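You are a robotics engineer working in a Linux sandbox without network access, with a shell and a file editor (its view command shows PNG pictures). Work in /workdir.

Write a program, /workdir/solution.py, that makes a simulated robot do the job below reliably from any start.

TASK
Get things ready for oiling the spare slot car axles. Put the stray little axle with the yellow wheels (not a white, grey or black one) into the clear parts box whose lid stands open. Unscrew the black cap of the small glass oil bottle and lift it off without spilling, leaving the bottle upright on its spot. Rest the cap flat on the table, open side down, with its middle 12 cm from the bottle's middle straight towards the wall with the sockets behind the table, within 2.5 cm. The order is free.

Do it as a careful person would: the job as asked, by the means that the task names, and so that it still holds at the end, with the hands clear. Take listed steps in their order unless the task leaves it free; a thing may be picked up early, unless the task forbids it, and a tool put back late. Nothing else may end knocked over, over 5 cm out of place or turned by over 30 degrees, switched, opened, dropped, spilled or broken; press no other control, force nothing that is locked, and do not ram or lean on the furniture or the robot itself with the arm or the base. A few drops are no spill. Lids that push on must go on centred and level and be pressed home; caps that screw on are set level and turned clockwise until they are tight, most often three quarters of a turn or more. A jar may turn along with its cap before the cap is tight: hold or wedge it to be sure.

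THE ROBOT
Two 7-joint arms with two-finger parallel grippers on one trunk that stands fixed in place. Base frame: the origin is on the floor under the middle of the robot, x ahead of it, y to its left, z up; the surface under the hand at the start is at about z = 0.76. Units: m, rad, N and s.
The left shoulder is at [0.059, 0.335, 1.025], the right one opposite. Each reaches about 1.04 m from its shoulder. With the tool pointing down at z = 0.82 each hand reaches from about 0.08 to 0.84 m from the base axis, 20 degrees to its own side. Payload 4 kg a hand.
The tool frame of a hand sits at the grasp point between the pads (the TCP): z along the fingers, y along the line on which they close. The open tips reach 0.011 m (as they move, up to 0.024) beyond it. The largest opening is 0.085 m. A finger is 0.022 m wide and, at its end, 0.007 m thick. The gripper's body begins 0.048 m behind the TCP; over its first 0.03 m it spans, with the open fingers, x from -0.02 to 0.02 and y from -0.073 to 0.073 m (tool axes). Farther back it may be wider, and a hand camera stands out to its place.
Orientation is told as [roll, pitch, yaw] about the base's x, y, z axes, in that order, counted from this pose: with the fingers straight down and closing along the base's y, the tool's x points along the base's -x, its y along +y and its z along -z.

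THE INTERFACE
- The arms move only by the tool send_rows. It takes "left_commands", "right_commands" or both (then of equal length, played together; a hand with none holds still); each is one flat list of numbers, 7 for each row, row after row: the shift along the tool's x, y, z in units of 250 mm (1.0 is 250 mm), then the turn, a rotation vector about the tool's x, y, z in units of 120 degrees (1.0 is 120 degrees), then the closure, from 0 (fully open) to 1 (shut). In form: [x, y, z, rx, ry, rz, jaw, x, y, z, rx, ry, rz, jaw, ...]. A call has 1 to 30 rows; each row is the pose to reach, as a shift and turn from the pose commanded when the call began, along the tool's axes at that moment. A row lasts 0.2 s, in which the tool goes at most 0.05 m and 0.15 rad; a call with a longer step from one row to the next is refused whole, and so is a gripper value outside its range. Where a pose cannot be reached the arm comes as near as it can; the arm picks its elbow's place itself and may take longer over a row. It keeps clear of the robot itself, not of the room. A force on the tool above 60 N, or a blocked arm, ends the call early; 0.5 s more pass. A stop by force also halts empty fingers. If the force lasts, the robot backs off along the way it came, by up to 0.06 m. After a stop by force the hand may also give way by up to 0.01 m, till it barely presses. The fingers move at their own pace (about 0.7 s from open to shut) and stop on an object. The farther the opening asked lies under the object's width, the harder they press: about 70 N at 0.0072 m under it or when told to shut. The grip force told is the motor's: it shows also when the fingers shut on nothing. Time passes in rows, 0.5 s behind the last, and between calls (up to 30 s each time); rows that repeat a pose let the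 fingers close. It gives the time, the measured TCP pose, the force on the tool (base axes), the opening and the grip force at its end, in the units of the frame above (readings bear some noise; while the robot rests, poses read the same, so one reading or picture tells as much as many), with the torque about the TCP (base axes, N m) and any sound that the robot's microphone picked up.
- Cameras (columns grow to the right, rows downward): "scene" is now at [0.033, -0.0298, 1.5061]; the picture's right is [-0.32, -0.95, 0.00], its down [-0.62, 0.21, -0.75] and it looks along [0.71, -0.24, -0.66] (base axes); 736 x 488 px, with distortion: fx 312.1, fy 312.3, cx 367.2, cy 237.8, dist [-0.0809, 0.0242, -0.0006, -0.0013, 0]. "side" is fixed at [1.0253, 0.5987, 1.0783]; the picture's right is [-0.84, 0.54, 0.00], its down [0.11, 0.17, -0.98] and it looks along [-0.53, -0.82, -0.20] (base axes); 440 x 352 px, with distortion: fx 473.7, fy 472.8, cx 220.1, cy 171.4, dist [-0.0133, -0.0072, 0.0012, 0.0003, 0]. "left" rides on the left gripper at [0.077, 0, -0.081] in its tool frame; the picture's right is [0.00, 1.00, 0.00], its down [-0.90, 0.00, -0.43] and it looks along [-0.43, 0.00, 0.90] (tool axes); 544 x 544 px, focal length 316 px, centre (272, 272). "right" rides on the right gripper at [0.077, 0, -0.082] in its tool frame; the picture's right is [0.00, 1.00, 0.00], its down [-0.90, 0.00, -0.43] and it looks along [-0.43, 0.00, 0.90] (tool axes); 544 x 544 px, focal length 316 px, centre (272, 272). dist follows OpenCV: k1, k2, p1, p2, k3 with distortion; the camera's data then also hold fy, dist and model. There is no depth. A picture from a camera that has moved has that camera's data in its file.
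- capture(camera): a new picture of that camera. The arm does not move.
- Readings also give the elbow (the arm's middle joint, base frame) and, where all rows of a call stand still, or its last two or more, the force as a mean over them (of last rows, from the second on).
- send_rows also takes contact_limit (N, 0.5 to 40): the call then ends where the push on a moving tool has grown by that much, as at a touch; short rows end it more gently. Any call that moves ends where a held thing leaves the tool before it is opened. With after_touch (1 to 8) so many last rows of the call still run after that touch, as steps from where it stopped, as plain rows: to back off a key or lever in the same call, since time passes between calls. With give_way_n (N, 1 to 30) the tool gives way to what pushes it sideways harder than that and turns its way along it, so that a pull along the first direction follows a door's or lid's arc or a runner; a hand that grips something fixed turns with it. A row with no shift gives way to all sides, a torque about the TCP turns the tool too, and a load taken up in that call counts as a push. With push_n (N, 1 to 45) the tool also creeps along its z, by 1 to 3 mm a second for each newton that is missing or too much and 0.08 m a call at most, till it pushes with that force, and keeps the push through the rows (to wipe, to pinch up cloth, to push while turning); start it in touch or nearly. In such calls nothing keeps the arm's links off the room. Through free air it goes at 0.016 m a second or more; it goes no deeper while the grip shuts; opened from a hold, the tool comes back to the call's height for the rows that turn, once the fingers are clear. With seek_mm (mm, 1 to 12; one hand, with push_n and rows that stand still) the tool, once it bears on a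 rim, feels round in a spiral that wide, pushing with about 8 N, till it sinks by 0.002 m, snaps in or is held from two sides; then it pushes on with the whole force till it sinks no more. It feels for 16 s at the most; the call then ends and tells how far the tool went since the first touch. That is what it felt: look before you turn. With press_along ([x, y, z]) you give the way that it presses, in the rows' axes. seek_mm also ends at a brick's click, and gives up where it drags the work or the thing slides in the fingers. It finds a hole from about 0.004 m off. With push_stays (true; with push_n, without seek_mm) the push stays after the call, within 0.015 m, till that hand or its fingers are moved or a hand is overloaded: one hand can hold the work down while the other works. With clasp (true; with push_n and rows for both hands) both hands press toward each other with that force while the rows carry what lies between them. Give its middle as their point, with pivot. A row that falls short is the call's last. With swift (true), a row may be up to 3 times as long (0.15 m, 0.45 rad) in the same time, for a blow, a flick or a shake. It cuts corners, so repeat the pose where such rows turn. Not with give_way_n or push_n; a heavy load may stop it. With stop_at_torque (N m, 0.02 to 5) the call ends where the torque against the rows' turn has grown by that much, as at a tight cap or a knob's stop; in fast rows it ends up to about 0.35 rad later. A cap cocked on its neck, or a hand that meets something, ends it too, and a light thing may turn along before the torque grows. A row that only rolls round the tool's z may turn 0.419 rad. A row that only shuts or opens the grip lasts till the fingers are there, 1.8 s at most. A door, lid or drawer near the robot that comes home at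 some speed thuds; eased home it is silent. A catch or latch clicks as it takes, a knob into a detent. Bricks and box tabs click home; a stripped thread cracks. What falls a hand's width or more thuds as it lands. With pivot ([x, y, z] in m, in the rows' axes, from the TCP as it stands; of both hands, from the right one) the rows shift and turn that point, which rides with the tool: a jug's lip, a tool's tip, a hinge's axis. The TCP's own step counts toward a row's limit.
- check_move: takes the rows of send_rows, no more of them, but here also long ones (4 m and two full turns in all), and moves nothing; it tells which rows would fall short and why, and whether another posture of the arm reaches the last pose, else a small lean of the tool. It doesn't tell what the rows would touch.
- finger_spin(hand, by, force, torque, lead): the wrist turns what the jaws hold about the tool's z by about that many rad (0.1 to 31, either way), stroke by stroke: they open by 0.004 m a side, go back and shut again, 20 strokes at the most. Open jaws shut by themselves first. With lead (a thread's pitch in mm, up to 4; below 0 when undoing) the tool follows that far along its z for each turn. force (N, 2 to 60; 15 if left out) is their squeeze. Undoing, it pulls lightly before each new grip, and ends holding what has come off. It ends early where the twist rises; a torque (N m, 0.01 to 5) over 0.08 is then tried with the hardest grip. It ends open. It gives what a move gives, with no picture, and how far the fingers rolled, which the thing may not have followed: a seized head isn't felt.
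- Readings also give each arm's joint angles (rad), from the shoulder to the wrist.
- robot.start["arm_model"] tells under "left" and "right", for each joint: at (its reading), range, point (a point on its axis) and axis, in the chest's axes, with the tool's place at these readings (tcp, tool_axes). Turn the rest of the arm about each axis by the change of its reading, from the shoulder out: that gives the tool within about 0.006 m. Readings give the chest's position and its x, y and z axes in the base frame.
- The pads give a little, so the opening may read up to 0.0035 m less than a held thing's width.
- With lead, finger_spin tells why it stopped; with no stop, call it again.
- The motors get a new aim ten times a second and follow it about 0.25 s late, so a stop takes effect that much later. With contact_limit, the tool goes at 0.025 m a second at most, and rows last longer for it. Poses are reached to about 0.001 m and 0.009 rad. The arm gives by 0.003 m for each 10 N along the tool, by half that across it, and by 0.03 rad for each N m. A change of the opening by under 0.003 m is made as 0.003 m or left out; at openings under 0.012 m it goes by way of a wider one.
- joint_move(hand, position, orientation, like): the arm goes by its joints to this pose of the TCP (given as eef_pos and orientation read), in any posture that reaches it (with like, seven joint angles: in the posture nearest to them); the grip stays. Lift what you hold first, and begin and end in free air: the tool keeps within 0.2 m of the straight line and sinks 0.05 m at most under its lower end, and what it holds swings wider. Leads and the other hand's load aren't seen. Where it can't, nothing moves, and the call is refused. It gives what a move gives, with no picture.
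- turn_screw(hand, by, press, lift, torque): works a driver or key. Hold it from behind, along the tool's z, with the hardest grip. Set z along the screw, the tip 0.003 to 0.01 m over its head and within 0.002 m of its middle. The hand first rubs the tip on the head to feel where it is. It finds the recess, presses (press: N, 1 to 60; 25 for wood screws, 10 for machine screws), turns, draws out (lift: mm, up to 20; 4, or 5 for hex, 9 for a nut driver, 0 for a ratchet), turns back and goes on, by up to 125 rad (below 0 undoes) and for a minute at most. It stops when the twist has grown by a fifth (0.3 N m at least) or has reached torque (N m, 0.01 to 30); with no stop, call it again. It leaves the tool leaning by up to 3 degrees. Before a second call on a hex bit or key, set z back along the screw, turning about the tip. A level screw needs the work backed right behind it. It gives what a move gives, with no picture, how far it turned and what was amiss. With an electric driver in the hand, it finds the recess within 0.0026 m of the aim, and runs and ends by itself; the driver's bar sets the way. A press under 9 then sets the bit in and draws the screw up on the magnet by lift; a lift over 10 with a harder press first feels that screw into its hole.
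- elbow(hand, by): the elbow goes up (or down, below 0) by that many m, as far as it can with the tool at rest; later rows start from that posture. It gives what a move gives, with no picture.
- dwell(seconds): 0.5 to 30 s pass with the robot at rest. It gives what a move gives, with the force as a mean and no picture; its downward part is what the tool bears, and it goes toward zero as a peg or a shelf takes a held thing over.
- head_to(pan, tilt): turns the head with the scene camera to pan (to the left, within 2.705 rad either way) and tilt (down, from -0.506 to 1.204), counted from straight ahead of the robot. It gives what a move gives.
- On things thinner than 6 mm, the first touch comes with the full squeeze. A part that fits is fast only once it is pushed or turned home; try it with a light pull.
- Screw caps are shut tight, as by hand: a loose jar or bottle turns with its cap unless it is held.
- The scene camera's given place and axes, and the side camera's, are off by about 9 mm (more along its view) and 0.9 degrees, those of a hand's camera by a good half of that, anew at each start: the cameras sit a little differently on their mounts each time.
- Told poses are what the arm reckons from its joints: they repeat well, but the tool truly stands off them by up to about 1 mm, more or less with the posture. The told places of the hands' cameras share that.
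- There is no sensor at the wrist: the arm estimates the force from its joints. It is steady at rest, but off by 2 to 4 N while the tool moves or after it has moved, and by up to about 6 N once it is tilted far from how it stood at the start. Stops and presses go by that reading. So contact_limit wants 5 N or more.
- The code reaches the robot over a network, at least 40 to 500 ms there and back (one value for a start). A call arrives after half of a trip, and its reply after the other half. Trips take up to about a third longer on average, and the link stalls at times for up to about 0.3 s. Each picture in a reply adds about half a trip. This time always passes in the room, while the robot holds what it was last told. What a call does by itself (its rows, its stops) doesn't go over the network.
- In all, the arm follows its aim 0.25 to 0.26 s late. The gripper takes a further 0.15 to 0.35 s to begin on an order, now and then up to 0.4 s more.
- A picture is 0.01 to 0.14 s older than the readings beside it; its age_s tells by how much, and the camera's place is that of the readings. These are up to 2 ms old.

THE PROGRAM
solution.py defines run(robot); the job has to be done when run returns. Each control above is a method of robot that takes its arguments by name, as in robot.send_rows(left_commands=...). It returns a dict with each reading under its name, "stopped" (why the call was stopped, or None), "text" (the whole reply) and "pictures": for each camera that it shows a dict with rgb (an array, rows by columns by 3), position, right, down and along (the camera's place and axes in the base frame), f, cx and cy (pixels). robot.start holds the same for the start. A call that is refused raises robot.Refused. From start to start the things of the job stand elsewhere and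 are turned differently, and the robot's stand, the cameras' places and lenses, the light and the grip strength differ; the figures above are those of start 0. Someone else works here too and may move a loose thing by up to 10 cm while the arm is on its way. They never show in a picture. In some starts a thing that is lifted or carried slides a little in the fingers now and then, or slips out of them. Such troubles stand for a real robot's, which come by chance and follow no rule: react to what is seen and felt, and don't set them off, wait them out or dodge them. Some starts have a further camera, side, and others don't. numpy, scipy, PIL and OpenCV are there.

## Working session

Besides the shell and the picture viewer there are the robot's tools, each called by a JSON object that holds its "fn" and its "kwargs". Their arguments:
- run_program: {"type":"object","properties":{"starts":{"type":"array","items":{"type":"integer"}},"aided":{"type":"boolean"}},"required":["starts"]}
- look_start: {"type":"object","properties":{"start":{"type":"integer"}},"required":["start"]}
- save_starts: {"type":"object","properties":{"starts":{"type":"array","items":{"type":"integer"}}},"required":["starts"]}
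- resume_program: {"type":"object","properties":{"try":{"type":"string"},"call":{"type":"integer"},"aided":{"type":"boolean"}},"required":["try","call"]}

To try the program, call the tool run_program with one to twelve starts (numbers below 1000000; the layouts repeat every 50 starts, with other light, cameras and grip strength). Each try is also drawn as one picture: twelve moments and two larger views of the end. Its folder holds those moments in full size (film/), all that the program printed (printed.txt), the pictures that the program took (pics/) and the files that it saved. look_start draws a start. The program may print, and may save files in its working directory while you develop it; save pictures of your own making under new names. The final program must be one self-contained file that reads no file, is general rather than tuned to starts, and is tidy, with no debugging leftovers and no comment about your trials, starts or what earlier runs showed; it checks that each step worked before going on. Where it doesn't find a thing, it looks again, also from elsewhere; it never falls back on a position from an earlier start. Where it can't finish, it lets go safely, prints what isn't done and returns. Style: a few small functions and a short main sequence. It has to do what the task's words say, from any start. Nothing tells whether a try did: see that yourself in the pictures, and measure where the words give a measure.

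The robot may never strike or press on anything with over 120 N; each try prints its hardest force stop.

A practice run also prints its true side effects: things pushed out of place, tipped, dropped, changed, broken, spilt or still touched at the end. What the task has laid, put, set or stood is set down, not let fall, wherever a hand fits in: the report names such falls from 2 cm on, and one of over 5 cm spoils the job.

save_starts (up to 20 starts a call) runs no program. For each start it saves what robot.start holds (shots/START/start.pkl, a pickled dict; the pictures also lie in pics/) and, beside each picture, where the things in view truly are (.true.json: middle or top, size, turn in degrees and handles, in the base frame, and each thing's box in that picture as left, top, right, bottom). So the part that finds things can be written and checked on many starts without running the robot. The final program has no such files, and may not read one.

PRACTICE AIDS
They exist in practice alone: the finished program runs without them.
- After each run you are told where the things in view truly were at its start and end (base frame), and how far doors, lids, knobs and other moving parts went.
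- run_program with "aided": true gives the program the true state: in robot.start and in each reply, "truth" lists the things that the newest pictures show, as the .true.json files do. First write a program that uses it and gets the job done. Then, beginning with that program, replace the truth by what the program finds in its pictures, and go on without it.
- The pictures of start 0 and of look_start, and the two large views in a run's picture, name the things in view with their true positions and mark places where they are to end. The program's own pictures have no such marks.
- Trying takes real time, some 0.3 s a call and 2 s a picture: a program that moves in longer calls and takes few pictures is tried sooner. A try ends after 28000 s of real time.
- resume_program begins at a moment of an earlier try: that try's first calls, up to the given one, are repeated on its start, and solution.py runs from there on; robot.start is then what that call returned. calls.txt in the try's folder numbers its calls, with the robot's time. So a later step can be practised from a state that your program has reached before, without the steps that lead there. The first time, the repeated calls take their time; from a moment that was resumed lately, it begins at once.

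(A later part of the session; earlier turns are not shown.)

View /workdir/dev/m.png

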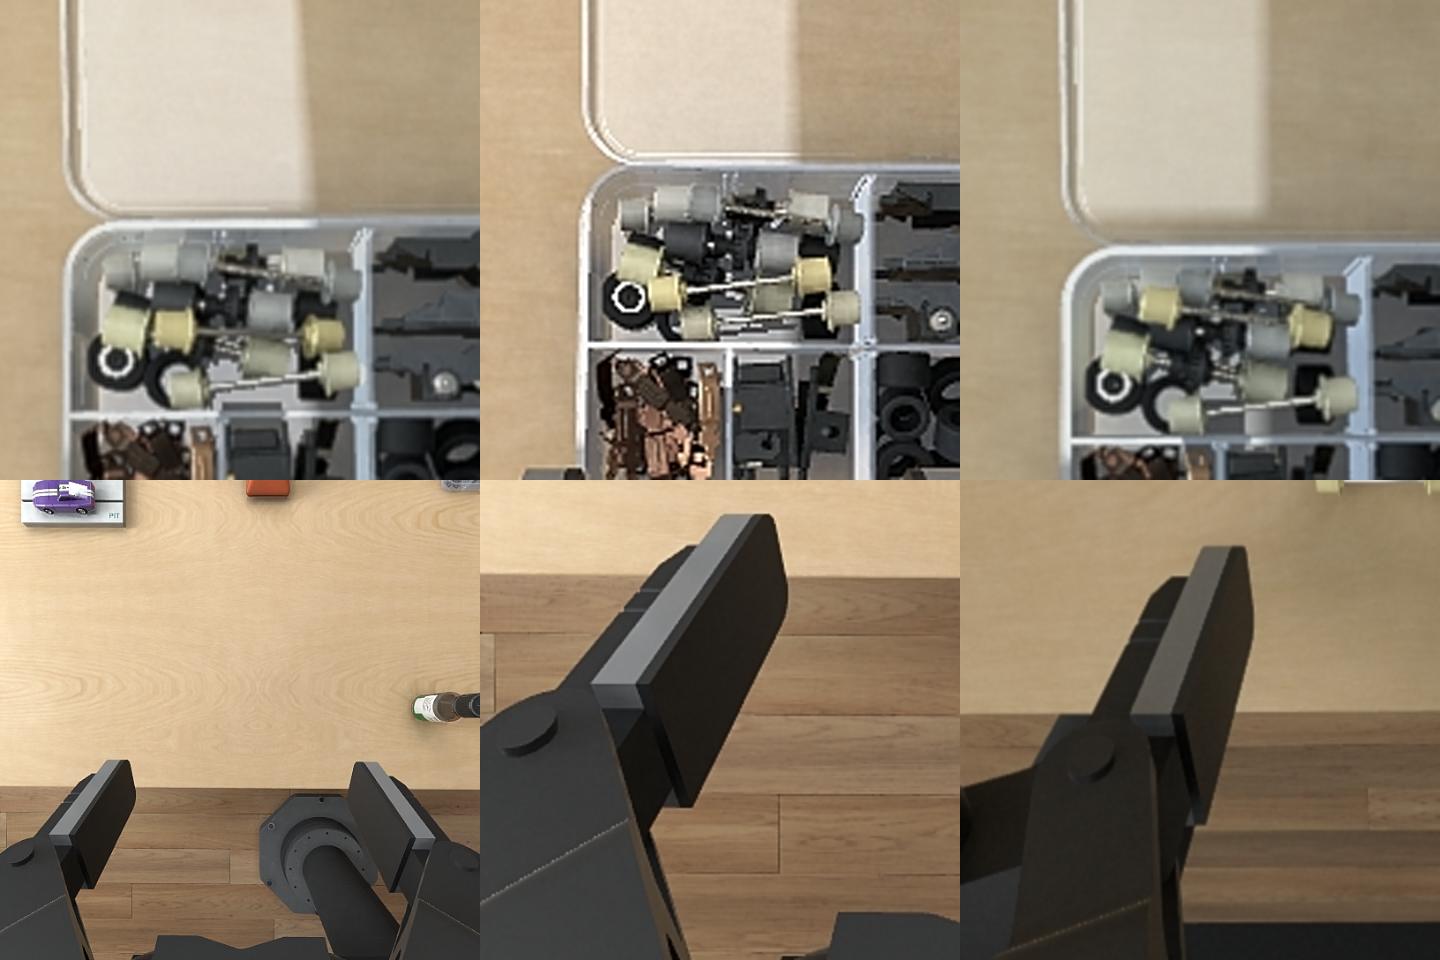

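```bash
cd /workdir; cat > dev/ik.py <<'E'
import pickle,numpy as np,sys
sys.path.insert(0,'dev')
from base import *
from scipy.optimize import least_squares
M=pickle.load(open('shots/0/start.pkl','rb'))['arm_model']
def fk(h,q):
    m=M[h]; R=np.eye(3); t=np.zeros(3); pts=[]
    for a,p,q0,qi in zip(m['axis'],m['point'],m['at'],q):
        pts.append(R@p+t+[0,0,1.025])
        Ri=Rot.from_rotvec(np.array(a)*(qi-q0)).as_matrix(); t=t+R@(p-Ri@p); R=R@Ri
    return R@m['tcp']+t+[0,0,1.025],R@np.array(m['tool_axes']).T,pts
def ik(h,p,R,q0):
    f=lambda q:np.r_[fk(h,q)[0]-p,Rot.from_matrix(fk(h,q)[1]@R.T).as_rotvec()*.3,(q-q0)*.003]
    q=least_squares(f,q0).x
    return q.round(2),fk(h,q)[2][3].round(2)
if __name__=='__main__':
  for c in ([.49,.03],[.54,.08],[.59,.13],[.44,-.05],[.68,.2]):
    R=aim(75,74); h=np.r_[c,.785]
    for p in (h-R[:,2]*.08+[0,0,.12],h): print(c,ik('right',p,R,np.array([0,.9,-.4,2,.3,-1.2,.4])))
E
python3 dev/ik.py
cat > dev/motion.py <<'E'
import cv2
import numpy as np
from scipy import ndimage
from scipy.optimize import least_squares
from scipy.spatial.transform import Rotation

TABLE = 0.76
SIDES = {"left": 1, "right": -1}
UP = np.array([0.0, 0.0, 1.0])
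WIDEST = 0.085
SAFE_Z = TABLE + 0.13

HAND_BOXES = np.array([
    [[-0.011, -0.031, -0.020], [0.011, 0.031, 0.024]],
    [[-0.020, -0.048, -0.048], [0.020, 0.048, -0.015]],
    [[-0.020, -0.070, -0.080], [0.020, 0.070, -0.040]],
    [[-0.045, -0.048, -0.330], [0.075, 0.048, -0.072]],
    [[0.040, -0.025, -0.120], [0.105, 0.025, -0.065]]])


class Trouble(Exception):
    pass


def unit(degrees):
    return np.array([np.cos(np.radians(degrees)), np.sin(np.radians(degrees)), 0.0])


def wrap(degrees, period=360):
    return (degrees + period / 2) % period - period / 2


def tool_axes(orientation):
    return Rotation.from_euler("xyz", orientation).as_matrix() @ np.diag([-1.0, 1.0, -1.0])


def aim(heading, tilt):
    return tool_axes(np.radians([0, tilt, heading + 180]))


class Hand:
    def __init__(self, robot, name, readings):
        self.robot, self.name, self.readings = robot, name, readings
        self.side = SIDES[name]
        self.gap = WIDEST
        yaw = np.degrees(readings[name + "_orientation"][2])
        self.heading, self.tilt = yaw - 180 * self.side, 0.0
        model = robot.start["arm_model"][name]
        shoulder, elbow, wrist = np.array(model["point"])[[1, 3, 5]]
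        self.shoulder = shoulder + readings["chest position"]
        self.arm_length = np.linalg.norm(elbow - shoulder) + np.linalg.norm(wrist - elbow)
        self.hand_length = np.linalg.norm(model["tcp"] - wrist)

    position = property(lambda self: np.array(self.readings[self.name + "_eef_pos"]))
    axes = property(lambda self: tool_axes(self.readings[self.name + "_orientation"]))
    opening = property(lambda self: self.readings[self.name + "_opening"])

    def call(self, control, **arguments):
        reply = getattr(self.robot, control)(**arguments)
        self.readings.update(reply)
        return reply

    def slack(self, position, heading, tilt):
        wrist = position - self.hand_length * aim(heading, tilt)[:, 2]
        return self.arm_length - np.linalg.norm(wrist - self.shoulder)

    def play(self, steps, **options):
        closure = 1 - self.gap / WIDEST
        rows = [[*shift / 0.25, *turn / np.radians(120), closure] for shift, turn in steps]
        return self.call("send_rows", **{self.name + "_commands": np.ravel(rows).tolist()}, **options)["stopped"]

    def grip(self, gap):
        self.gap = gap
        self.play([(np.zeros(3), np.zeros(3))] * 2)

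    def go(self, position, heading=None, tilt=None, step=0.035, **options):
        begin = np.r_[self.position, self.heading, self.tilt]
        end = np.r_[position, begin[3] if heading is None else heading, begin[4] if tilt is None else tilt]
        way = end - begin
        count = int(max(np.linalg.norm(way[:3]) / step, np.linalg.norm(way[3:]) / 7)) + 1
        poses = np.linspace(begin, end, count + 1)[1:]
        for part in np.array_split(poses, count // 29 + 1):
            here, axes = self.position, self.axes
            steps = [(axes.T @ (pose[:3] - here), Rotation.from_matrix(axes.T @ aim(*pose[3:])).as_rotvec())
                     for pose in [*part, part[-1]]]
            stopped = self.play(steps, **options)
            self.heading, self.tilt = part[-1, 3:]
            _, tilt, yaw = np.degrees(self.readings[self.name + "_orientation"])
            lag = np.array([wrap(yaw + 180 - self.heading), tilt - self.tilt])
            if np.abs(lag).max() > 1.0:
                self.heading, self.tilt = part[-1, 3:] + lag
            if stopped:
                return stopped
        return None

    def rise(self, z=SAFE_Z):
        if self.position[2] < z - 0.005:
            self.go([*self.position[:2], z])

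    def park(self):
        self.rise()
        self.go([0.38, 0.42 * self.side, TABLE + 0.22], 0, 20)


def clearance(position, heading, tilt, bottle):
    column = np.array([[*bottle[:2], z] for z in np.linspace(TABLE, TABLE + 0.075, 9)])
    local = ((column - position) @ aim(heading, tilt))[:, None]
    outside = np.maximum(np.maximum(HAND_BOXES[:, 0] - local, local - HAND_BOXES[:, 1]), 0)
    return np.linalg.norm(outside, axis=2).min() - 0.016


def pinch_point(tilt):
    sin, cos = np.sin(np.radians(tilt)), np.cos(np.radians(tilt))
    inset = min(0.006, 0.002 / max(sin, 1e-6))
    return np.array([inset - 0.011, 0.0, 0.0235 - (0.0034 - inset * sin) / cos])


def plan_pinch(hands, axle, direction, bottle):
    plans = []
    for hand in hands:
        out = axle - hand.shoulder
        outward = np.degrees(np.arctan2(out[1], out[0]))
        for heading in outward + wrap(direction + np.array([90, -90]) - outward):
            for tilt in range(0, 51, 10):
                position = axle - aim(heading, tilt) @ pinch_point(tilt)
                slack = min(hand.slack(np.r_[position[:2], z], heading, tilt) for z in (position[2], SAFE_Z))
                room = clearance(position, heading, tilt, bottle)
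                if slack > 0.01 and room > 0.003 and abs(heading - outward) < 135:
                    cost = (tilt + 0.15 * abs(heading - outward) + 100 * np.linalg.norm(out)
                            + 2500 * max(0, 0.02 - room) + 500 * max(0, 0.04 - slack))
                    plans.append((cost, hand, position, heading, tilt))
    if not plans:
        raise Trouble("no hand can take the axle where it lies")
    return min(plans, key=lambda plan: plan[0])[1:]
E
cat dev/motion.py - > solution.py <<'E'

import pickle
LOG=[]; LAST={}
def tr(r,name):
    c=[t for t in r.get("truth",[]) if t["name"]==name]
    return c[0] if c else None
_call=Hand.call
def call(self,control,**kw):
    r=_call(self,control,**kw)
    n=self.name
    if control!='capture':
        with open('log.txt','a') as f: print(r['time_s'],control,n,r[n+'_eef_pos'],r[n+'_orientation'],r[n+'_contact_force'],r[n+'_opening'],r[n+'_finger_force'],r[n+'_joint angles'],r['stopped'],file=f)
        if r['stopped'] and 'as much as' not in r['stopped']: print(r['time_s'],n,r['stopped'][:90])
    for nm in ('front axle','parts box','axle oil bottle'):
        t=tr(r,nm)
        if t:
            if nm in LAST and np.linalg.norm(np.subtract(t['centre'],LAST[nm]))>0.004 and not (nm=='front axle' and self.gap<0.03): print('MOVED',self.readings['time_s'],nm,LAST[nm],t['centre'],t['yaw'],n,self.position)
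            LAST[nm]=t['centre']
    return r
Hand.call=call
def look(hand,tag):
    r=hand.call("capture",camera=hand.name)
    LOG.append(dict(tag=tag,hand=hand.name,pic=r['pictures'][hand.name],p=hand.position,R=hand.axes,opening=hand.opening,truth=r['truth']))
    return r

def run(robot):
    try: main(robot)
    finally: pickle.dump(LOG,open('log.pkl','wb'))

def main(robot):
    readings=dict(robot.start)
    left,right=hands=[Hand(robot,n,readings) for n in SIDES]
    for h in hands:
        h.go([0.62,0.14*h.side,0.97],0,35); look(h,'far')
    for h in hands:
        h.go([0.40,0.17*h.side,0.97],0,35); r=look(h,'near')
    for attempt in range(4):
        bottle=np.array(tr(readings,'axle oil bottle')['centre'])
        t=tr(readings,'front axle'); axle=np.array(t['centre'])
        if axle[2]>0.77: break
        hand,p,heading,tilt=plan_pinch(hands,axle,t['yaw'],bottle)
        print(hand.name,round(heading),tilt)
        (left if hand is right else right).park()
        hand.rise(); hand.gap=0.046
        hand.go([*p[:2],SAFE_Z],heading,tilt); look(hand,'axle_high')
        hand.go(p+0.035*UP); r=look(hand,'axle_low')
        if np.linalg.norm(tr(r,'front axle')['centre']-axle)>0.003: continue
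        hand.go(p,step=0.012); hand.grip(0.027)
        if abs(hand.opening-0.032)>0.003: print('missed',hand.opening); hand.grip(0.046); continue
        held=pinch_point(tilt)
        spot=np.array(tr(r,'parts box')['centre'])+[0.016,0.037,0.019]
        t2=next(t for t in range(20,70,5) if hand.slack(spot+0.02*UP-aim(0,t)@held,0,t)>0.02)
        q=spot-aim(0,t2)@held
        stand=q+[-0.065,0,0.012]
        for z in (stand[2],TABLE+0.09,SAFE_Z):
            way=np.linspace([*p[:2],z,heading,tilt],[*stand[:2],z,0,t2],25)
            if min(clearance(w[:3],*w[3:],bottle) for w in way)>0.012: break
        hand.go([*p[:2],z])
        if hand.opening>0.029: hand.go([*stand[:2],z],0,t2)
        if hand.opening>0.029: hand.go(stand); look(hand,'box')
        if hand.opening>0.029: hand.go(q+0.012*UP); look(hand,'over')
        if hand.opening>0.029: hand.go(q,step=0.004,contact_limit=5)
        else: print('LOST',tr(readings,'front axle')); look(hand,'lost')
        hand.grip(0.04); hand.go(hand.position+0.02*UP); 
        if tr(readings,'front axle')['centre'][2]>0.77:
            hand.go(stand); look(hand,'box_after')
    for h in hands: h.gap=WIDEST
    hand.park()
    for k in range(3):
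        bottle=np.array(tr(readings,'axle oil bottle')['centre'])
        left.go([*bottle[:2],TABLE+0.14],30,0); r=look(left,'cap_high')
        if np.linalg.norm(tr(r,'axle oil bottle')['centre']-bottle)<0.003: break
    left.go([bottle[0],bottle[1]+0.08,TABLE+0.16])
    R=aim(75,74); hold=np.r_[bottle[:2],TABLE+0.025]-0.008*R[:,2]; pre=hold-0.07*R[:,2]
    right.call('joint_move',hand='right',position=(pre+[0,-0.05,0.14]).tolist(),orientation=np.radians([0,74,75-180]).tolist(),like=[0,.9,-.4,2,.3,-1.2,.4]); right.heading,right.tilt=75,74
    right.go(pre); look(right,'side')
    right.go(hold,step=0.015); right.grip(0.038); right.grip(0.022)
    left.gap=0.045
    left.go([*bottle[:2],TABLE+0.13],30,0); r=look(left,'cap_low')
    c=np.array(tr(r,'lid')['centre'])
    left.go([*c[:2],TABLE+0.092],step=0.012)
    r=left.call("finger_spin",hand="left",by=-20,force=30,torque=1.5,lead=-3)
    print(r['fingers rolled'],r['strokes'],left.position,left.opening,tr(r,'lid')['centre'])
    left.heading+=wrap(np.degrees(r['left_orientation'][2])+180-left.heading); left.gap=0.018
    left.go(left.position+0.018*UP,step=0.008); look(left,'cap_up'); look(right,'cap_up_side')
    goal=np.r_[bottle[:2],TABLE]+[0.12,0,0]
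    left.go(np.r_[goal[:2]-[0.04,0],left.position[2]],20)
    left.go(goal+0.04*UP,0); look(left,'cap_held')
    left.go(goal+0.02*UP,step=0.002,contact_limit=5); print('down',left.position)
    left.grip(0.04); left.go(goal+0.07*UP); look(left,'cap_down')
    right.grip(0.045); right.grip(0.07); right.go(pre,step=0.015); look(right,'side_after'); right.rise()
    left.go(goal+[-0.03,0.1,0.14]); 
E
```

```text
[0.49, 0.03] (array([-0.19,  0.8 , -0.24,  2.24,  1.37, -1.1 , -0.08]), array([ 0.35, -0.39,  1.32]))
[0.49, 0.03] (array([ 0.  ,  1.22, -0.25,  2.04,  1.13, -1.11,  0.2 ]), array([ 0.45, -0.33,  1.17]))
[0.54, 0.08] (array([-0.07,  0.83, -0.27,  2.06,  1.3 , -1.02, -0.2 ]), array([ 0.37, -0.36,  1.31]))
[0.54, 0.08] (array([ 0.1 ,  1.22, -0.27,  1.85,  1.11, -1.03,  0.04]), array([ 0.45, -0.3 ,  1.17]))
[0.59, 0.13] (array([ 0.05,  0.88, -0.25,  1.86,  1.29, -0.96, -0.34]), array([ 0.38, -0.32,  1.29]))
[0.59, 0.13] (array([ 0.2 ,  1.24, -0.25,  1.63,  1.12, -0.95, -0.15]), array([ 0.45, -0.26,  1.16]))
[0.44, -0.05] (array([-0.36,  0.78, -0.1 ,  2.36,  1.6 , -1.22, -0.01]), array([ 0.33, -0.44,  1.33]))
[0.44, -0.05] (array([-0.16,  1.23, -0.16,  2.22,  1.28, -1.21,  0.34]), array([ 0.45, -0.4 ,  1.17]))
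[0.68, 0.2] (array([ 0.25,  0.99, -0.1 ,  1.47,  1.34, -0.94, -0.66]), array([ 0.4 , -0.25,  1.26]))
[0.68, 0.2] (array([ 0.38,  1.34, -0.08,  1.17,  1.21, -0.9 , -0.57]), array([ 0.44, -0.18,  1.12]))
```

{"fn": "run_program", "kwargs": {"starts": [2,7,11,17,18,26,28,39], "aided": true}}

```text
start 2: the program ran to its end; ended at 120 s after 57 calls; force stops 0; side effects: none; picture: runs/007_start2/film.png
truly, at the start (base frame, m): front axle middle [0.653, 0.008, 0.764], turned 75.0 degrees; parts box middle [0.879, -0.003, 0.77], turned -90.0 degrees; axle oil bottle middle [0.59, 0.08, 0.8], turned -90.0 degrees; lid middle [0.59, 0.08, 0.834], turned -90.0 degrees; work table front strip top [0.625, 0.0, 0.76], turned -90.0 degrees
truly, at the end (base frame, m): front axle middle [0.894, 0.033, 0.776], turned 87.0 degrees; parts box middle [0.879, -0.003, 0.77], turned -90.0 degrees; axle oil bottle middle [0.589, 0.08, 0.8], turned -89.0 degrees; lid middle [0.708, 0.08, 0.769], turned 54.0 degrees; work table front strip top [0.625, 0.0, 0.76], turned -90.0 degrees; throttle plunger middle [0.872, 0.27, 0.81], slid to -0.0 (shut 0.0, open 0.013); speed controller middle [0.88, 0.27, 0.779], turned -90.0 degrees; motor end bell middle [0.867, 0.031, 0.773], turned -87.0 degrees; motor bulkhead middle [0.866, 0.031, 0.765], turned -3.0 degrees; slot car wheel middle [0.89, 0.056, 0.764], turned -20.0 degrees; slot car tyre middle [0.886, 0.046, 0.764], turned 1.0 degrees; slot car tyre middle [0.858, 0.005, 0.771], turned -75.0 degrees; rear axle middle [0.892, 0.041, 0.773], turned -103.0 degrees; front axle middle [0.886, 0.03, 0.776], turned -84.0 degrees; slot car tyre middle [0.869, 0.005, 0.772], turned -91.0 degrees; rear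 axle middle [0.895, 0.042, 0.765], turned -108.0 degrees
truly, parts that move: throttle plunger slides from 0 (shut) to 13 (open) mm: -0 at the start, -0 to -0 on the way, -0 at the end
left -15 0
MOVED 39.7 front axle [0.895, 0.035, 0.789] [0.894, 0.033, 0.776] 87.0 left [0.8879 0.0348 0.808 ]
97.8 left it has come off its thread and is still held
-5.585 3 [0.5884 0.0799 0.8608] 0.0235 [0.589, 0.08, 0.843]
down [0.7095 0.08   0.7848]

start 7: the program crashed; ended at 45 s after 23 calls; force stops 0; side effects: front axle is still touched; picture: runs/007_start7/film.png
truly, at the start (base frame, m): front axle middle [0.469, -0.109, 0.764], turned 153.0 degrees; parts box middle [0.829, 0.047, 0.77], turned -90.0 degrees; axle oil bottle middle [0.54, 0.13, 0.8], turned -90.0 degrees; lid middle [0.54, 0.13, 0.834], turned -90.0 degrees; work table front strip top [0.575, 0.05, 0.76], turned -90.0 degrees
truly, at the end (base frame, m): front axle middle [0.664, 0.011, 0.798], turned 114.0 degrees; parts box middle [0.829, 0.047, 0.77], turned -90.0 degrees; axle oil bottle middle [0.54, 0.13, 0.8], turned -90.0 degrees; lid middle [0.54, 0.13, 0.834], turned -90.0 degrees; work table front strip top [0.575, 0.05, 0.76], turned -90.0 degrees; motor magnet middle [0.804, 0.027, 0.765], turned -106.0 degrees; motor magnet middle [0.806, 0.018, 0.765], turned -143.0 degrees; motor magnet middle [0.812, 0.028, 0.772], turned 174.0 degrees; slot car tyre middle [0.809, 0.044, 0.767], turned -83.0 degrees; box divider middle [0.814, 0.013, 0.771], turned -90.0 degrees; motor magnet middle [0.811, 0.025, 0.763], turned -31.0 degrees; motor armature middle [0.81, 0.003, 0.765], turned -165.0 degrees; motor magnet middle [0.813, 0.032, 0.772], turned -6.0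 degrees; motor magnet middle [0.811, 0.033, 0.765], turned 17.0 degrees; slot car tyre middle [0.808, 0.055, 0.771], turned -75.0 degrees; motor magnet middle [0.816, 0.021, 0.772], turned -96.0 degrees
right 63 0
Traceback (most recent call last):
  File "solution.py", line 161, in run
    try: main(robot)
         ~~~~^^^^^^^
  File "solution.py", line 196, in main
    if hand.opening>0.029: hand.go(q,step=0.004,contact_limit=5)
                           ~~~~~~~^^^^^^^^^^^^^^^^^^^^^^^^^^^^^^
  File "solution.py", line 86, in go
    stopped = self.play(steps, **options)
  File "solution.py", line 70, in play
    return self.call("send_rows", **{self.name + "_commands": np.ravel(rows).tolist()}, **options)["stopped"]
           ~~~~~~~~~^^^^^^^^^^^^^^^^^^^^^^^^^^^^^^^^^^^^^^^^^^^^^^^^^^^^^^^^^^^^^^^^^^^^^^^^^^^^^^
  File "solution.py", line 143, in call
    r=_call(self,control,**kw)
  File "solution.py", line 59, in call
    reply = getattr(self.robot, control)(**arguments)
Refused: row 1 steps farther than a row can; nothing moved

start 11: the program ran to its end; ended at 128 s after 57 calls; force stops 0; side effects: none; picture: runs/007_start11/film.png
truly, at the start (base frame, m): front axle middle [0.458, 0.013, 0.764], turned -3.0 degrees; parts box middle [0.779, -0.003, 0.77], turned -90.0 degrees; axle oil bottle middle [0.49, 0.08, 0.8], turned -90.0 degrees; lid middle [0.49, 0.08, 0.834], turned -90.0 degrees; work table front strip top [0.525, 0.0, 0.76], turned -90.0 degrees; motor armature middle [0.766, -0.045, 0.774], turned -152.0 degrees; motor magnet middle [0.756, -0.033, 0.765], turned -143.0 degrees; box divider middle [0.764, -0.037, 0.771], turned -90.0 degrees; motor magnet middle [0.754, -0.023, 0.765], turned -106.0 degrees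; motor armature middle [0.76, -0.047, 0.765], turned -165.0 degrees; motor magnet middle [0.762, -0.022, 0.772], turned 174.0 degrees; motor magnet middle [0.766, -0.03, 0.772], turned -96.0 degrees; motor armature middle [0.764, -0.055, 0.765], turned 165.0 degrees; motor armature middle [0.774, -0.051, 0.769], turned -101.0 degrees; box divider middle [0.766, -0.013, 0.771], turned -90.0 degrees; slot car tyre middle [0.759, -0.006, 0.767], turned -83.0 degrees
truly, at the end (base frame, m): front axle middle [0.794, 0.033, 0.776], turned 87.0 degrees; parts box middle [0.779, -0.003, 0.77], turned -90.0 degrees; axle oil bottle middle [0.49, 0.08, 0.8], turned -91.0 degrees; lid middle [0.611, 0.081, 0.769], turned 55.0 degrees; work table front strip top [0.525, 0.0, 0.76], turned -90.0 degrees; throttle plunger middle [0.772, 0.27, 0.81], slid to -0.0 (shut 0.0, open 0.013); speed controller middle [0.78, 0.27, 0.779], turned -90.0 degrees; motor end bell middle [0.767, 0.031, 0.773], turned -87.0 degrees; motor bulkhead middle [0.766, 0.02, 0.766], turned -6.0 degrees; rear axle middle [0.792, 0.041, 0.773], turned -103.0 degrees; front axle middle [0.786, 0.03, 0.776], turned -84.0 degrees; slot car tyre middle [0.759, -0.006, 0.767], turned -83.0 degrees; controller lead middle [0.843, 0.23, 0.765]; slot car chassis middle [0.786, -0.015, 0.771], turned -90.0 degrees; slot car chassis middle [0.796, -0.016, 0.771], turned -90.0 degrees; slot car chassis middle [0.806, -0.016, 0.771], turned -90.0 degrees
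truly, parts that move: throttle plunger slides from 0 (shut) to 13 (open) mm: -0 at the start, -0 to -0 on the way, -0 at the end
left -93 0
MOVED 43.2 front axle [0.796, 0.035, 0.79] [0.794, 0.033, 0.776] 87.0 left [0.7922 0.0342 0.8097]
104.7 left it has come off its thread and is still held
-5.585 3 [0.49   0.0787 0.861 ] 0.0232 [0.49, 0.079, 0.843]
down [0.6103 0.0796 0.7862]

start 17: the program ran to its end; ended at 123 s after 57 calls; force stops 0; side effects: none; picture: runs/007_start17/film.png
truly, at the start (base frame, m): front axle middle [0.724, -0.054, 0.764], turned -2.0 degrees; parts box middle [0.879, -0.053, 0.77], turned -90.0 degrees; axle oil bottle middle [0.59, 0.03, 0.8], turned -90.0 degrees; lid middle [0.59, 0.03, 0.834], turned -90.0 degrees; work table front strip top [0.625, -0.05, 0.76], turned -90.0 degrees; throttle plunger middle [0.872, 0.22, 0.81], slid to -0.0 (shut 0.0, open 0.013)
truly, at the end (base frame, m): front axle middle [0.893, -0.018, 0.777], turned -89.0 degrees; parts box middle [0.879, -0.053, 0.77], turned -90.0 degrees; axle oil bottle middle [0.591, 0.03, 0.8], turned -91.0 degrees; lid middle [0.711, 0.031, 0.769], turned 53.0 degrees; work table front strip top [0.625, -0.05, 0.76], turned -90.0 degrees; throttle plunger middle [0.872, 0.22, 0.81], slid to -0.0 (shut 0.0, open 0.013); speed controller middle [0.88, 0.22, 0.779], turned -90.0 degrees; motor end bell middle [0.867, -0.019, 0.773], turned -87.0 degrees; motor bulkhead middle [0.866, -0.03, 0.766], turned -6.0 degrees; slot car tyre middle [0.858, -0.045, 0.771], turned -75.0 degrees; rear axle middle [0.892, -0.009, 0.773], turned -103.0 degrees; front axle middle [0.886, -0.02, 0.776], turned -83.0 degrees; slot car tyre middle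 [0.859, -0.056, 0.767], turned -83.0 degrees; short rear axle middle [0.898, -0.013, 0.774], turned -96.0 degrees; front axle middle [0.904, -0.021, 0.776], turned -97.0 degrees; controller lead middle [0.943, 0.18, 0.765]
truly, parts that move: throttle plunger slides from 0 (shut) to 13 (open) mm: -0 at the start, -0 to -0 on the way, -0 at the end
right 88 20
MOVED 41.0 front axle [0.896, -0.017, 0.789] [0.893, -0.018, 0.777] -89.0 right [ 0.8851 -0.0157  0.8097]
101.1 left it has come off its thread and is still held
-5.411 3 [0.5909 0.0298 0.8611] 0.0235 [0.591, 0.03, 0.844]
down [0.7101 0.0298 0.7843]

start 18: the program ran to its end; ended at 124 s after 57 calls; force stops 0; side effects: none; picture: runs/007_start18/film.png
truly, at the start (base frame, m): front axle middle [0.554, 0.123, 0.764], turned -110.0 degrees; parts box middle [0.779, 0.047, 0.77], turned -90.0 degrees; axle oil bottle middle [0.49, 0.13, 0.8], turned -90.0 degrees; lid middle [0.49, 0.13, 0.834], turned -90.0 degrees; work table front strip top [0.525, 0.05, 0.76], turned -90.0 degrees
truly, at the end (base frame, m): parts box middle [0.779, 0.047, 0.77], turned -90.0 degrees; axle oil bottle middle [0.49, 0.13, 0.8], turned -90.0 degrees; lid middle [0.61, 0.13, 0.769], turned 56.0 degrees; work table front strip top [0.525, 0.05, 0.76], turned -90.0 degrees; throttle plunger middle [0.772, 0.32, 0.81], slid to -0.0 (shut 0.0, open 0.013); speed controller middle [0.78, 0.32, 0.779], turned -90.0 degrees; motor end bell middle [0.767, 0.081, 0.773], turned -87.0 degrees; rear axle middle [0.792, 0.091, 0.773], turned -103.0 degrees; front axle middle [0.786, 0.08, 0.776], turned -83.0 degrees; short rear axle middle [0.798, 0.087, 0.774], turned -96.0 degrees; controller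 lead middle [0.843, 0.28, 0.765]; slot car chassis middle [0.786, 0.035, 0.771], turned -90.0 degrees; slot car chassis middle [0.796, 0.034, 0.771], turned -90.0 degrees; slot car chassis middle [0.806, 0.034, 0.771], turned -90.0 degrees; parts box lid middle [0.848, 0.048, 0.771], turned to 172.0 degrees (shut 0.0, open 172.0); parts box latch middle [0.881, 0.05, 0.785], turned to 13.0 degrees (shut 0.0, open 110.0)
truly, parts that move: throttle plunger slides from 0 (shut) to 13 (open) mm: -0 at the start, -0 to -0 on the way, -0 at the end; parts box lid turns from 0 (shut) to 172 (open) degrees: 172 at the start, 172 to 172 on the way, 172 at the end; parts box latch turns from 0 (shut) to 110 (open) degrees: 13 at the start, 13 to 13 on the way, 13 at the end
left -20 0
MOVED 38.3 front axle [0.795, 0.083, 0.789] [0.794, 0.082, 0.776] -91.0 left [0.7928 0.0837 0.8095]
MOVED 64.5 front axle [0.794, 0.082, 0.776] [0.786, 0.08, 0.776] -83.0 right [0.4712 0.0583 0.8068]
100.0 left it has come off its thread and is still held
-5.76 3 [0.4883 0.1301 0.8604] 0.0235 [0.489, 0.13, 0.843]
down [0.6103 0.1298 0.7858]

start 26: the program ran to its end; ended at 148 s after 57 calls; force stops 0; side effects: none; picture: runs/007_start26/film.png
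truly, at the start (base frame, m): front axle middle [0.735, 0.026, 0.764], turned -72.0 degrees; parts box middle [0.879, 0.047, 0.77], turned -90.0 degrees; axle oil bottle middle [0.59, 0.13, 0.8], turned -90.0 degrees; lid middle [0.59, 0.13, 0.834], turned -90.0 degrees; work table front strip top [0.625, 0.05, 0.76], turned -90.0 degrees
truly, at the end (base frame, m): parts box middle [0.879, 0.047, 0.77], turned -90.0 degrees; axle oil bottle middle [0.59, 0.131, 0.8], turned -90.0 degrees; lid middle [0.718, 0.135, 0.769], turned 90.0 degrees; work table front strip top [0.625, 0.05, 0.76], turned -90.0 degrees; throttle plunger middle [0.872, 0.32, 0.81], slid to -0.0 (shut 0.0, open 0.013); speed controller middle [0.88, 0.32, 0.779], turned -90.0 degrees; motor end bell middle [0.867, 0.081, 0.773], turned -87.0 degrees; front axle middle [0.885, 0.08, 0.775], turned -86.0 degrees; controller lead middle [0.943, 0.28, 0.765]; slot car chassis middle [0.886, 0.035, 0.771], turned -90.0 degrees; slot car chassis middle [0.896, 0.034, 0.771], turned -90.0 degrees; slot car chassis middle [0.906, 0.034, 0.771], turned -90.0 degrees; parts box lid middle [0.948, 0.048, 0.771], turned to 172.0 degrees (shut 0.0, open 172.0); parts box latch middle [0.981, 0.05, 0.785], turned to 13.0 degrees (shut 0.0, open 110.0); slot car middle [0.83, 0.555, 0.778], turned 90.0 degrees; slot car middle [0.875, 0.545, 0.778], turned 90.0 degrees
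truly, parts that move: parts box lid turns from 0 (shut) to 172 (open) degrees: 172 at the start, 172 to 172 on the way, 172 at the end; parts box latch turns from 0 (shut) to 110 (open) degrees: 13 at the start, 13 to 13 on the way, 13 at the end; throttle plunger slides from 0 (shut) to 13 (open) mm: -0 at the start, -0 to -0 on the way, -0 at the end; tyre box latch turns from 0 (shut) to 110 (open) degrees: 0 at the start, 0 to 0 on the way, 0 at the end
right 18 20
MOVED 39.2 front axle [0.895, 0.085, 0.789] [0.894, 0.084, 0.777] -95.0 right [0.8794 0.0847 0.8059]
MOVED 63.2 front axle [0.894, 0.084, 0.777] [0.885, 0.08, 0.775] -86.0 right [0.5706 0.0592 0.8068]
126.4 left it has come off its thread and is still held
-5.219 7 [0.5892 0.1306 0.8615] 0.0235 [0.59, 0.13, 0.843]
down [0.7012 0.134  0.8107]

start 28: the program ran to its end; ended at 134 s after 57 calls; force stops 0; side effects: none; picture: runs/007_start28/film.png
truly, at the start (base frame, m): front axle middle [0.581, -0.017, 0.764], turned 162.0 degrees; parts box middle [0.829, -0.053, 0.77], turned -90.0 degrees; axle oil bottle middle [0.54, 0.03, 0.8], turned -90.0 degrees; lid middle [0.54, 0.03, 0.834], turned -90.0 degrees; work table front strip top [0.575, -0.05, 0.76], turned -90.0 degrees; scorched armature middle [0.799, -0.318, 0.768], turned -98.0 degrees; split tyre middle [0.805, -0.285, 0.767], turned -90.0 degrees
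truly, at the end (base frame, m): front axle middle [0.843, -0.018, 0.776], turned 90.0 degrees; parts box middle [0.829, -0.053, 0.77], turned -90.0 degrees; axle oil bottle middle [0.541, 0.03, 0.8], turned -91.0 degrees; lid middle [0.66, 0.031, 0.769], turned 59.0 degrees; work table front strip top [0.575, -0.05, 0.76], turned -90.0 degrees; throttle plunger middle [0.822, 0.22, 0.81], slid to -0.0 (shut 0.0, open 0.013); speed controller middle [0.83, 0.22, 0.779], turned -90.0 degrees; motor end bell middle [0.817, -0.019, 0.773], turned -87.0 degrees; motor bulkhead middle [0.816, -0.019, 0.765], turned -3.0 degrees; slot car wheel middle [0.84, 0.006, 0.764], turned -20.0 degrees; slot car tyre middle [0.836, -0.004, 0.764], turned 1.0 degrees; slot car tyre middle [0.808, -0.045, 0.771], turned -75.0 degrees; rear axle middle [0.842, -0.009, 0.773], turned -103.0 degrees; front axle middle [0.836, -0.02, 0.776], turned -84.0 degrees; slot car tyre middle [0.819, -0.045, 0.772], turned -91.0 degrees; rear axle middle [0.845, -0.008, 0.765], turned -108.0 degrees
truly, parts that move: throttle plunger slides from 0 (shut) to 13 (open) mm: -0 at the start, -0 to -0 on the way, -0 at the end; purple car rear wheels turns from 0 (shut) to 360 (open) degrees: 0 at the start, 0 to 0 on the way, 0 at the end
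right 72 30
MOVED 45.4 front axle [0.846, -0.017, 0.788] [0.843, -0.018, 0.776] 90.0 right [ 0.8403 -0.0159  0.8115]
107.9 left it has come off its thread and is still held
-5.411 3 [0.5392 0.0297 0.8605] 0.0234 [0.54, 0.029, 0.844]
down [0.6607 0.0301 0.7861]

start 39: the program crashed; ended at 152 s after 50 calls; force stops 0; side effects: axle oil is still touched; axle oil/cap is still touched; picture: runs/007_start39/film.png
truly, at the start (base frame, m): front axle middle [0.716, -0.005, 0.764], turned 179.0 degrees; parts box middle [0.879, -0.003, 0.77], turned -90.0 degrees; axle oil bottle middle [0.59, 0.08, 0.8], turned -90.0 degrees; lid middle [0.59, 0.08, 0.834], turned -90.0 degrees; work table front strip top [0.625, 0.0, 0.76], turned -90.0 degrees; throttle plunger middle [0.872, 0.27, 0.81], slid to -0.0 (shut 0.0, open 0.013)
truly, at the end (base frame, m): parts box middle [0.879, -0.003, 0.77], turned -90.0 degrees; axle oil bottle middle [0.59, 0.08, 0.802], turned -90.0 degrees; lid middle [0.637, 0.085, 0.846], turned -111.0 degrees; work table front strip top [0.625, 0.0, 0.76], turned -90.0 degrees; motor end bell middle [0.867, 0.031, 0.773], turned -87.0 degrees; motor armature middle [0.866, -0.045, 0.774], turned -152.0 degrees; slot car chassis middle [0.886, -0.015, 0.771], turned -90.0 degrees; slot car chassis middle [0.896, -0.016, 0.771], turned -90.0 degrees; brush holder middle [0.888, -0.055, 0.769], turned -90.0 degrees; slot car chassis middle [0.906, -0.016, 0.771], turned -90.0 degrees; throttle plunger middle [0.872, 0.27, 0.81], slid to -0.0 (shut 0.0, open 0.013); body clip middle [0.902, -0.05, 0.769], turned -90.0 degrees; speed controller middle [0.88, 0.27, 0.779], turned -90.0 degrees; parts box lid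 middle [0.948, -0.002, 0.771], turned to 172.0 degrees (shut 0.0, open 172.0); controller lead middle [0.943, 0.23, 0.765]; parts box latch middle [0.981, 0.0, 0.785], turned to 13.0 degrees (shut 0.0, open 110.0)
truly, parts that move: throttle plunger slides from 0 (shut) to 13 (open) mm: -0 at the start, -0 to -0 on the way, -0 at the end; parts box lid turns from 0 (shut) to 172 (open) degrees: 172 at the start, 172 to 172 on the way, 172 at the end; parts box latch turns from 0 (shut) to 110 (open) degrees: 13 at the start, 13 to 13 on the way, 13 at the end
right 89 20
MOVED 43.5 front axle [0.895, 0.034, 0.789] [0.894, 0.033, 0.776] 87.0 right [0.8829 0.0343 0.8086]
142.2 left it has come off its thread and is still held
-6.632 7 [0.5892 0.0801 0.8626] 0.0232 [0.589, 0.08, 0.845]
Traceback (most recent call last):
  File "solution.py", line 161, in run
    try: main(robot)
         ~~~~^^^^^^^
  File "solution.py", line 223, in main
    left.go(goal+0.02*UP,step=0.002,contact_limit=5); print('down',left.position)
    ~~~~~~~^^^^^^^^^^^^^^^^^^^^^^^^^^^^^^^^^^^^^^^^^
  File "solution.py", line 86, in go
    stopped = self.play(steps, **options)
  File "solution.py", line 70, in play
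    return self.call("send_rows", **{self.name + "_commands": np.ravel(rows).tolist()}, **options)["stopped"]
           ~~~~~~~~~^^^^^^^^^^^^^^^^^^^^^^^^^^^^^^^^^^^^^^^^^^^^^^^^^^^^^^^^^^^^^^^^^^^^^^^^^^^^^^
  File "solution.py", line 143, in call
    r=_call(self,control,**kw)
  File "solution.py", line 59, in call
    reply = getattr(self.robot, control)(**arguments)
Refused: row 1 steps farther than a row can; nothing moved
```

```bash
cd /workdir; sed -n '1,30p' runs/007_start7/log.txt | grep right | cut -c1-170; echo; tail -12 runs/007_start39/log.txt | cut -c1-170; echo;  tail -13 runs/007_start26/log.txt | head -8| cut -c1-170; echo; grep left runs/007_start17/log.txt | tail -13| cut -c1-170
```

```text
13.7 send_rows right [0.6202, -0.1395, 0.9703] [-0.002, 0.611, -3.138] [-1.8, 1.0, -0.6] 0.0853 0.0 [0.834, 0.45, 0.532, 1.791, 0.019, 0.384, -0.424] None
21.0 send_rows right [0.3996, -0.1693, 0.9699] [0.0, 0.611, 3.136] [1.3, 0.7, -0.7] 0.0853 0.0 [2.405, 0.122, 1.792, 2.368, 0.682, 0.375, -1.234] None
27.9 send_rows right [0.4705, -0.1042, 0.8899] [-0.002, 0.0, -2.038] [-1.9, -0.4, 0.5] 0.0464 0.1 [2.908, -0.906, 1.862, 1.696, 0.909, 1.264, -0.152] None
30.4 send_rows right [0.4712, -0.1051, 0.8193] [-0.002, 0.002, -2.038] [0.7, 0.0, -0.3] 0.0464 0.0 [2.941, -1.005, 1.958, 1.77, 1.035, 1.138, -0.232] None
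33.0 send_rows right [0.4716, -0.1047, 0.7842] [0.003, -0.007, -2.047] [0.2, 0.2, 0.0] 0.0464 0.0 [2.971, -1.056, 2.016, 1.787, 1.101, 1.087, -0.283] None
35.0 send_rows right [0.4717, -0.1047, 0.7844] [0.003, -0.005, -2.047] [0.3, 0.4, 0.1] 0.032 38.8 [2.971, -1.056, 2.016, 1.787, 1.101, 1.087, -0.283] None
36.6 send_rows right [0.4721, -0.1044, 0.8193] [0.002, 0.003, -2.038] [-0.6, -0.5, -1.1] 0.032 38.9 [2.941, -1.007, 1.955, 1.77, 1.042, 1.14, -0.236] None
39.4 send_rows right [0.6537, 0.0088, 0.8196] [-0.001, 0.424, -2.712] [-0.9, 0.0, -0.8] 0.032 38.5 [3.06, -1.386, 1.635, 1.449, 1.73, 1.283, -0.984] None
40.6 send_rows right [0.6554, 0.0081, 0.8196] [0.002, 0.422, -2.711] [-0.8, 0.1, -0.5] 0.032 38.7 [3.06, -1.388, 1.635, 1.44, 1.728, 1.283, -0.976] None
42.5 send_rows right [0.6564, 0.0079, 0.8198] [0.002, 0.422, -2.711] [-0.6, 0.1, -0.6] 0.032 38.9 [3.06, -1.388, 1.635, 1.436, 1.728, 1.281, -0.972] None
44.6 send_rows right [0.6611, 0.0087, 0.8191] [-0.009, 0.426, -2.725] [-0.3, -0.2, -0.2] 0.032 38.8 [3.061, -1.428, 1.58, 1.422, 1.77, 1.325, -0.963] None

67.6 send_rows right [0.57, 0.0074, 0.8065] [-0.011, 1.295, -1.845] [-1.0, 0.9, 1.3] 0.0853 0.1 [0.386, 1.178, 0.394, 1.841, 1.1, -1.548, -0.307] None
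69.8 send_rows right [0.588, 0.0727, 0.7873] [0.007, 1.283, -1.819] [-1.3, 1.8, 2.2] 0.0853 0.0 [0.475, 1.22, 0.344, 1.712, 1.007, -1.426, -0.375] None
71.5 send_rows right [0.5878, 0.0728, 0.7874] [-0.002, 1.283, -1.827] [-1.0, 2.0, 2.1] 0.038 0.1 [0.475, 1.22, 0.342, 1.712, 1.007, -1.426, -0.375] None
73.5 send_rows right [0.5879, 0.0727, 0.7875] [0.012, 1.284, -1.815] [-1.4, 1.4, 3.6] 0.0308 61.8 [0.475, 1.22, 0.342, 1.714, 1.005, -1.426, -0.37] None
75.1 send_rows left [0.5903, 0.0801, 0.8897] [0.0, -0.002, -2.618] [-0.2, -0.2, -1.8] 0.0452 0.1 [3.056, -1.077, 1.915, 1.216, 0.984, 1.456, -1.534] None
77.1 send_rows left [0.5899, 0.0807, 0.8525] [0.002, -0.002, -2.618] [0.5, -2.1, 0.5] 0.0452 0.0 [3.049, -1.121, 1.941, 1.267, 1.021, 1.388, -1.562] None
142.2 finger_spin left [0.5892, 0.0801, 0.8626] [0.005, 0.0, -1.23] [0.9, -2.5, -0.3] 0.0232 70.4 [3.061, -1.084, 1.976, 1.262, 0.981, 1.379, -2.934] it has come off its 
143.7 send_rows left [0.5893, 0.08, 0.8811] [0.005, -0.001, -1.23] [1.3, -0.2, -0.8] 0.0232 37.2 [3.061, -1.061, 1.963, 1.241, 0.962, 1.41, -2.92] None
146.9 send_rows left [0.6228, 0.0819, 0.8802] [0.004, -0.004, -1.889] [0.2, -1.0, -1.6] 0.0232 37.1 [3.061, -1.244, 1.677, 1.093, 1.234, 1.625, -2.258] None
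147.9 send_rows left [0.6258, 0.0832, 0.878] [0.0, -0.004, -1.916] [0.1, -1.0, -0.2] 0.0232 37.4 [3.065, -1.251, 1.677, 1.079, 1.237, 1.627, -2.218] None
150.7 send_rows left [0.6349, 0.0848, 0.8652] [0.005, -0.012, -1.916] [0.2, -1.2, -0.2] 0.0232 37.7 [3.06, -1.293, 1.642, 1.065, 1.286, 1.632, -2.208] None
151.6 send_rows left [0.6372, 0.0855, 0.8632] [0.004, -0.012, -1.916] [-0.7, -1.0, 0.1] 0.0232 37.4 [3.063, -1.299, 1.646, 1.054, 1.288, 1.63, -2.201] None

72.7 send_rows left [0.5909, 0.1304, 0.8522] [-0.003, 0.003, -2.622] [0.1, -1.0, -0.1] 0.0451 0.0 [3.067, -0.915, 2.344, 1.346, 0.674, 1.157, -1.314] None
126.4 finger_spin left [0.5892, 0.1306, 0.8615] [-0.004, -0.006, -0.983] [-0.7, -0.4, -0.7] 0.0235 82.8 [3.028, -0.925, 2.264, 1.346, 0.716, 1.194, -2.979] it has come of
127.9 send_rows left [0.5896, 0.1304, 0.8796] [0.002, 0.002, -0.983] [-0.3, -0.4, -1.7] 0.0235 51.7 [3.033, -0.906, 2.255, 1.319, 0.703, 1.239, -2.971] None
132.3 send_rows left [0.6694, 0.1299, 0.8796] [0.002, -0.004, -2.785] [-2.0, -0.7, -1.9] 0.0235 51.6 [3.053, -1.168, 1.944, 0.934, 1.025, 1.534, -1.114] None
133.5 send_rows left [0.6951, 0.1308, 0.8299] [0.002, -0.002, -3.007] [-1.5, 0.0, -0.4] 0.0235 51.1 [3.063, -1.368, 1.676, 0.848, 1.347, 1.625, -0.899] None
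136.6 send_rows left [0.7012, 0.134, 0.8107] [0.003, 0.005, -3.005] [-0.5, 0.3, 0.7] 0.0235 50.7 [3.058, -1.395, 1.689, 0.85, 1.361, 1.593, -0.894] None
138.3 send_rows left [0.7011, 0.1338, 0.8107] [0.003, 0.005, -3.005] [-0.5, 0.4, 0.9] 0.0403 0.1 [3.058, -1.395, 1.689, 0.85, 1.361, 1.593, -0.894] None
139.2 send_rows left [0.7012, 0.1336, 0.8123] [0.003, 0.005, -3.005] [-0.3, 0.0, -0.4] 0.0403 0.2 [3.058, -1.414, 1.634, 0.846, 1.412, 1.623, -0.899] None

21.3 send_rows left [0.3791, 0.4204, 0.9799] [0.004, 0.353, -3.135] [-0.6, -0.9, 2.6] 0.0853 0.0 [2.527, 0.08, 3.046, 2.236, -0.281, 0.696, 0.702] None
55.0 send_rows left [0.5887, 0.0295, 0.8981] [-0.002, 0.0, -2.62] [-1.7, -0.3, -0.2] 0.0853 0.1 [0.963, 1.035, 1.161, 1.093, -0.911, 1.503, -0.531] None
56.6 send_rows left [0.5901, 0.11, 0.9213] [0.0, 0.0, -2.62] [-2.2, -0.5, -0.2] 0.0853 0.1 [0.908, 0.953, 1.192, 1.229, -0.864, 1.482, -0.356] None
73.4 send_rows left [0.5903, 0.0303, 0.8899] [-0.002, 0.002, -2.621] [-2.9, -0.5, 0.9] 0.0452 0.0 [0.962, 1.047, 1.159, 1.103, -0.918, 1.487, -0.52] None
75.1 send_rows left [0.5907, 0.0296, 0.8516] [0.0, 0.002, -2.611] [-0.8, -1.3, 0.6] 0.0452 0.0 [0.965, 1.087, 1.127, 1.15, -0.942, 1.412, -0.508] None
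101.1 finger_spin left [0.5909, 0.0298, 0.8611] [-0.002, -0.002, -0.345] [-0.9, -1.1, -0.6] 0.0235 66.4 [0.97, 1.086, 1.159, 1.14, -0.958, 1.443, -2.77] it has come off i
102.5 send_rows left [0.5905, 0.0297, 0.8787] [-0.002, -0.002, -0.345] [-1.3, -0.1, -0.4] 0.0231 41.2 [0.967, 1.063, 1.166, 1.119, -0.941, 1.471, -2.782] None
107.9 send_rows left [0.6701, 0.0301, 0.8786] [-0.005, 0.0, -2.789] [-1.3, -0.5, 0.5] 0.0231 40.5 [0.653, 1.115, 0.75, 0.648, -0.654, 1.529, -0.581] None
109.3 send_rows left [0.7099, 0.03, 0.8] [0.003, 0.0, -3.138] [-0.5, -0.7, 0.3] 0.0231 40.9 [0.546, 1.299, 0.667, 0.426, -0.642, 1.501, -0.29] None
112.5 send_rows left [0.7101, 0.0298, 0.7843] [-0.005, 0.0, 3.135] [-3.9, 0.4, 1.5] 0.0231 40.4 [0.548, 1.318, 0.661, 0.429, -0.635, 1.482, -0.283] stopped in row 12 (lef
113.9 send_rows left [0.7101, 0.0299, 0.7842] [-0.005, 0.0, 3.135] [-3.3, 0.2, 0.8] 0.0401 0.1 [0.548, 1.318, 0.661, 0.429, -0.635, 1.482, -0.283] None
115.1 send_rows left [0.7104, 0.0303, 0.8302] [0.002, -0.002, -3.142] [-1.4, 0.2, 0.2] 0.0401 0.1 [0.524, 1.281, 0.654, 0.349, -0.625, 1.58, -0.314] None
123.1 send_rows left [0.6794, 0.1296, 0.9007] [-0.002, 0.002, 3.14] [-1.5, -1.4, 0.0] 0.0401 0.2 [0.548, 0.998, 0.695, 0.833, -0.571, 1.456, -0.051] None
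```

```bash
cd /workdir; cat > dev/show.py <<'E'
import pickle,sys,cv2,numpy as np
# show.py run cols size tag...
L=pickle.load(open(f'runs/{sys.argv[1]}/log.pkl','rb')); cols=int(sys.argv[2]); sz=int(sys.argv[3])
ims=[]
for i,e in enumerate(L):
    if e['tag'] in sys.argv[4:] or str(i) in sys.argv[4:]:
        im=cv2.resize(e['pic']['rgb'][...,::-1],(sz,sz),interpolation=cv2.INTER_AREA).copy(); cv2.putText(im,f"{i} {e['tag']} {e['hand']}",(4,14),0,.5,(0,0,255),1); ims.append(im)
while len(ims)%cols: ims.append(ims[0]*0)
cv2.imwrite('dev/m.png',np.vstack([np.hstack(ims[i:i+cols]) for i in range(0,len(ims),cols)]))
E
python3 dev/show.py 007_start28 4 400 far near axle_high axle_low box cap_high side cap_low cap_up cap_up_side cap_held cap_down side_after box_after
```

```text
(no output)
```

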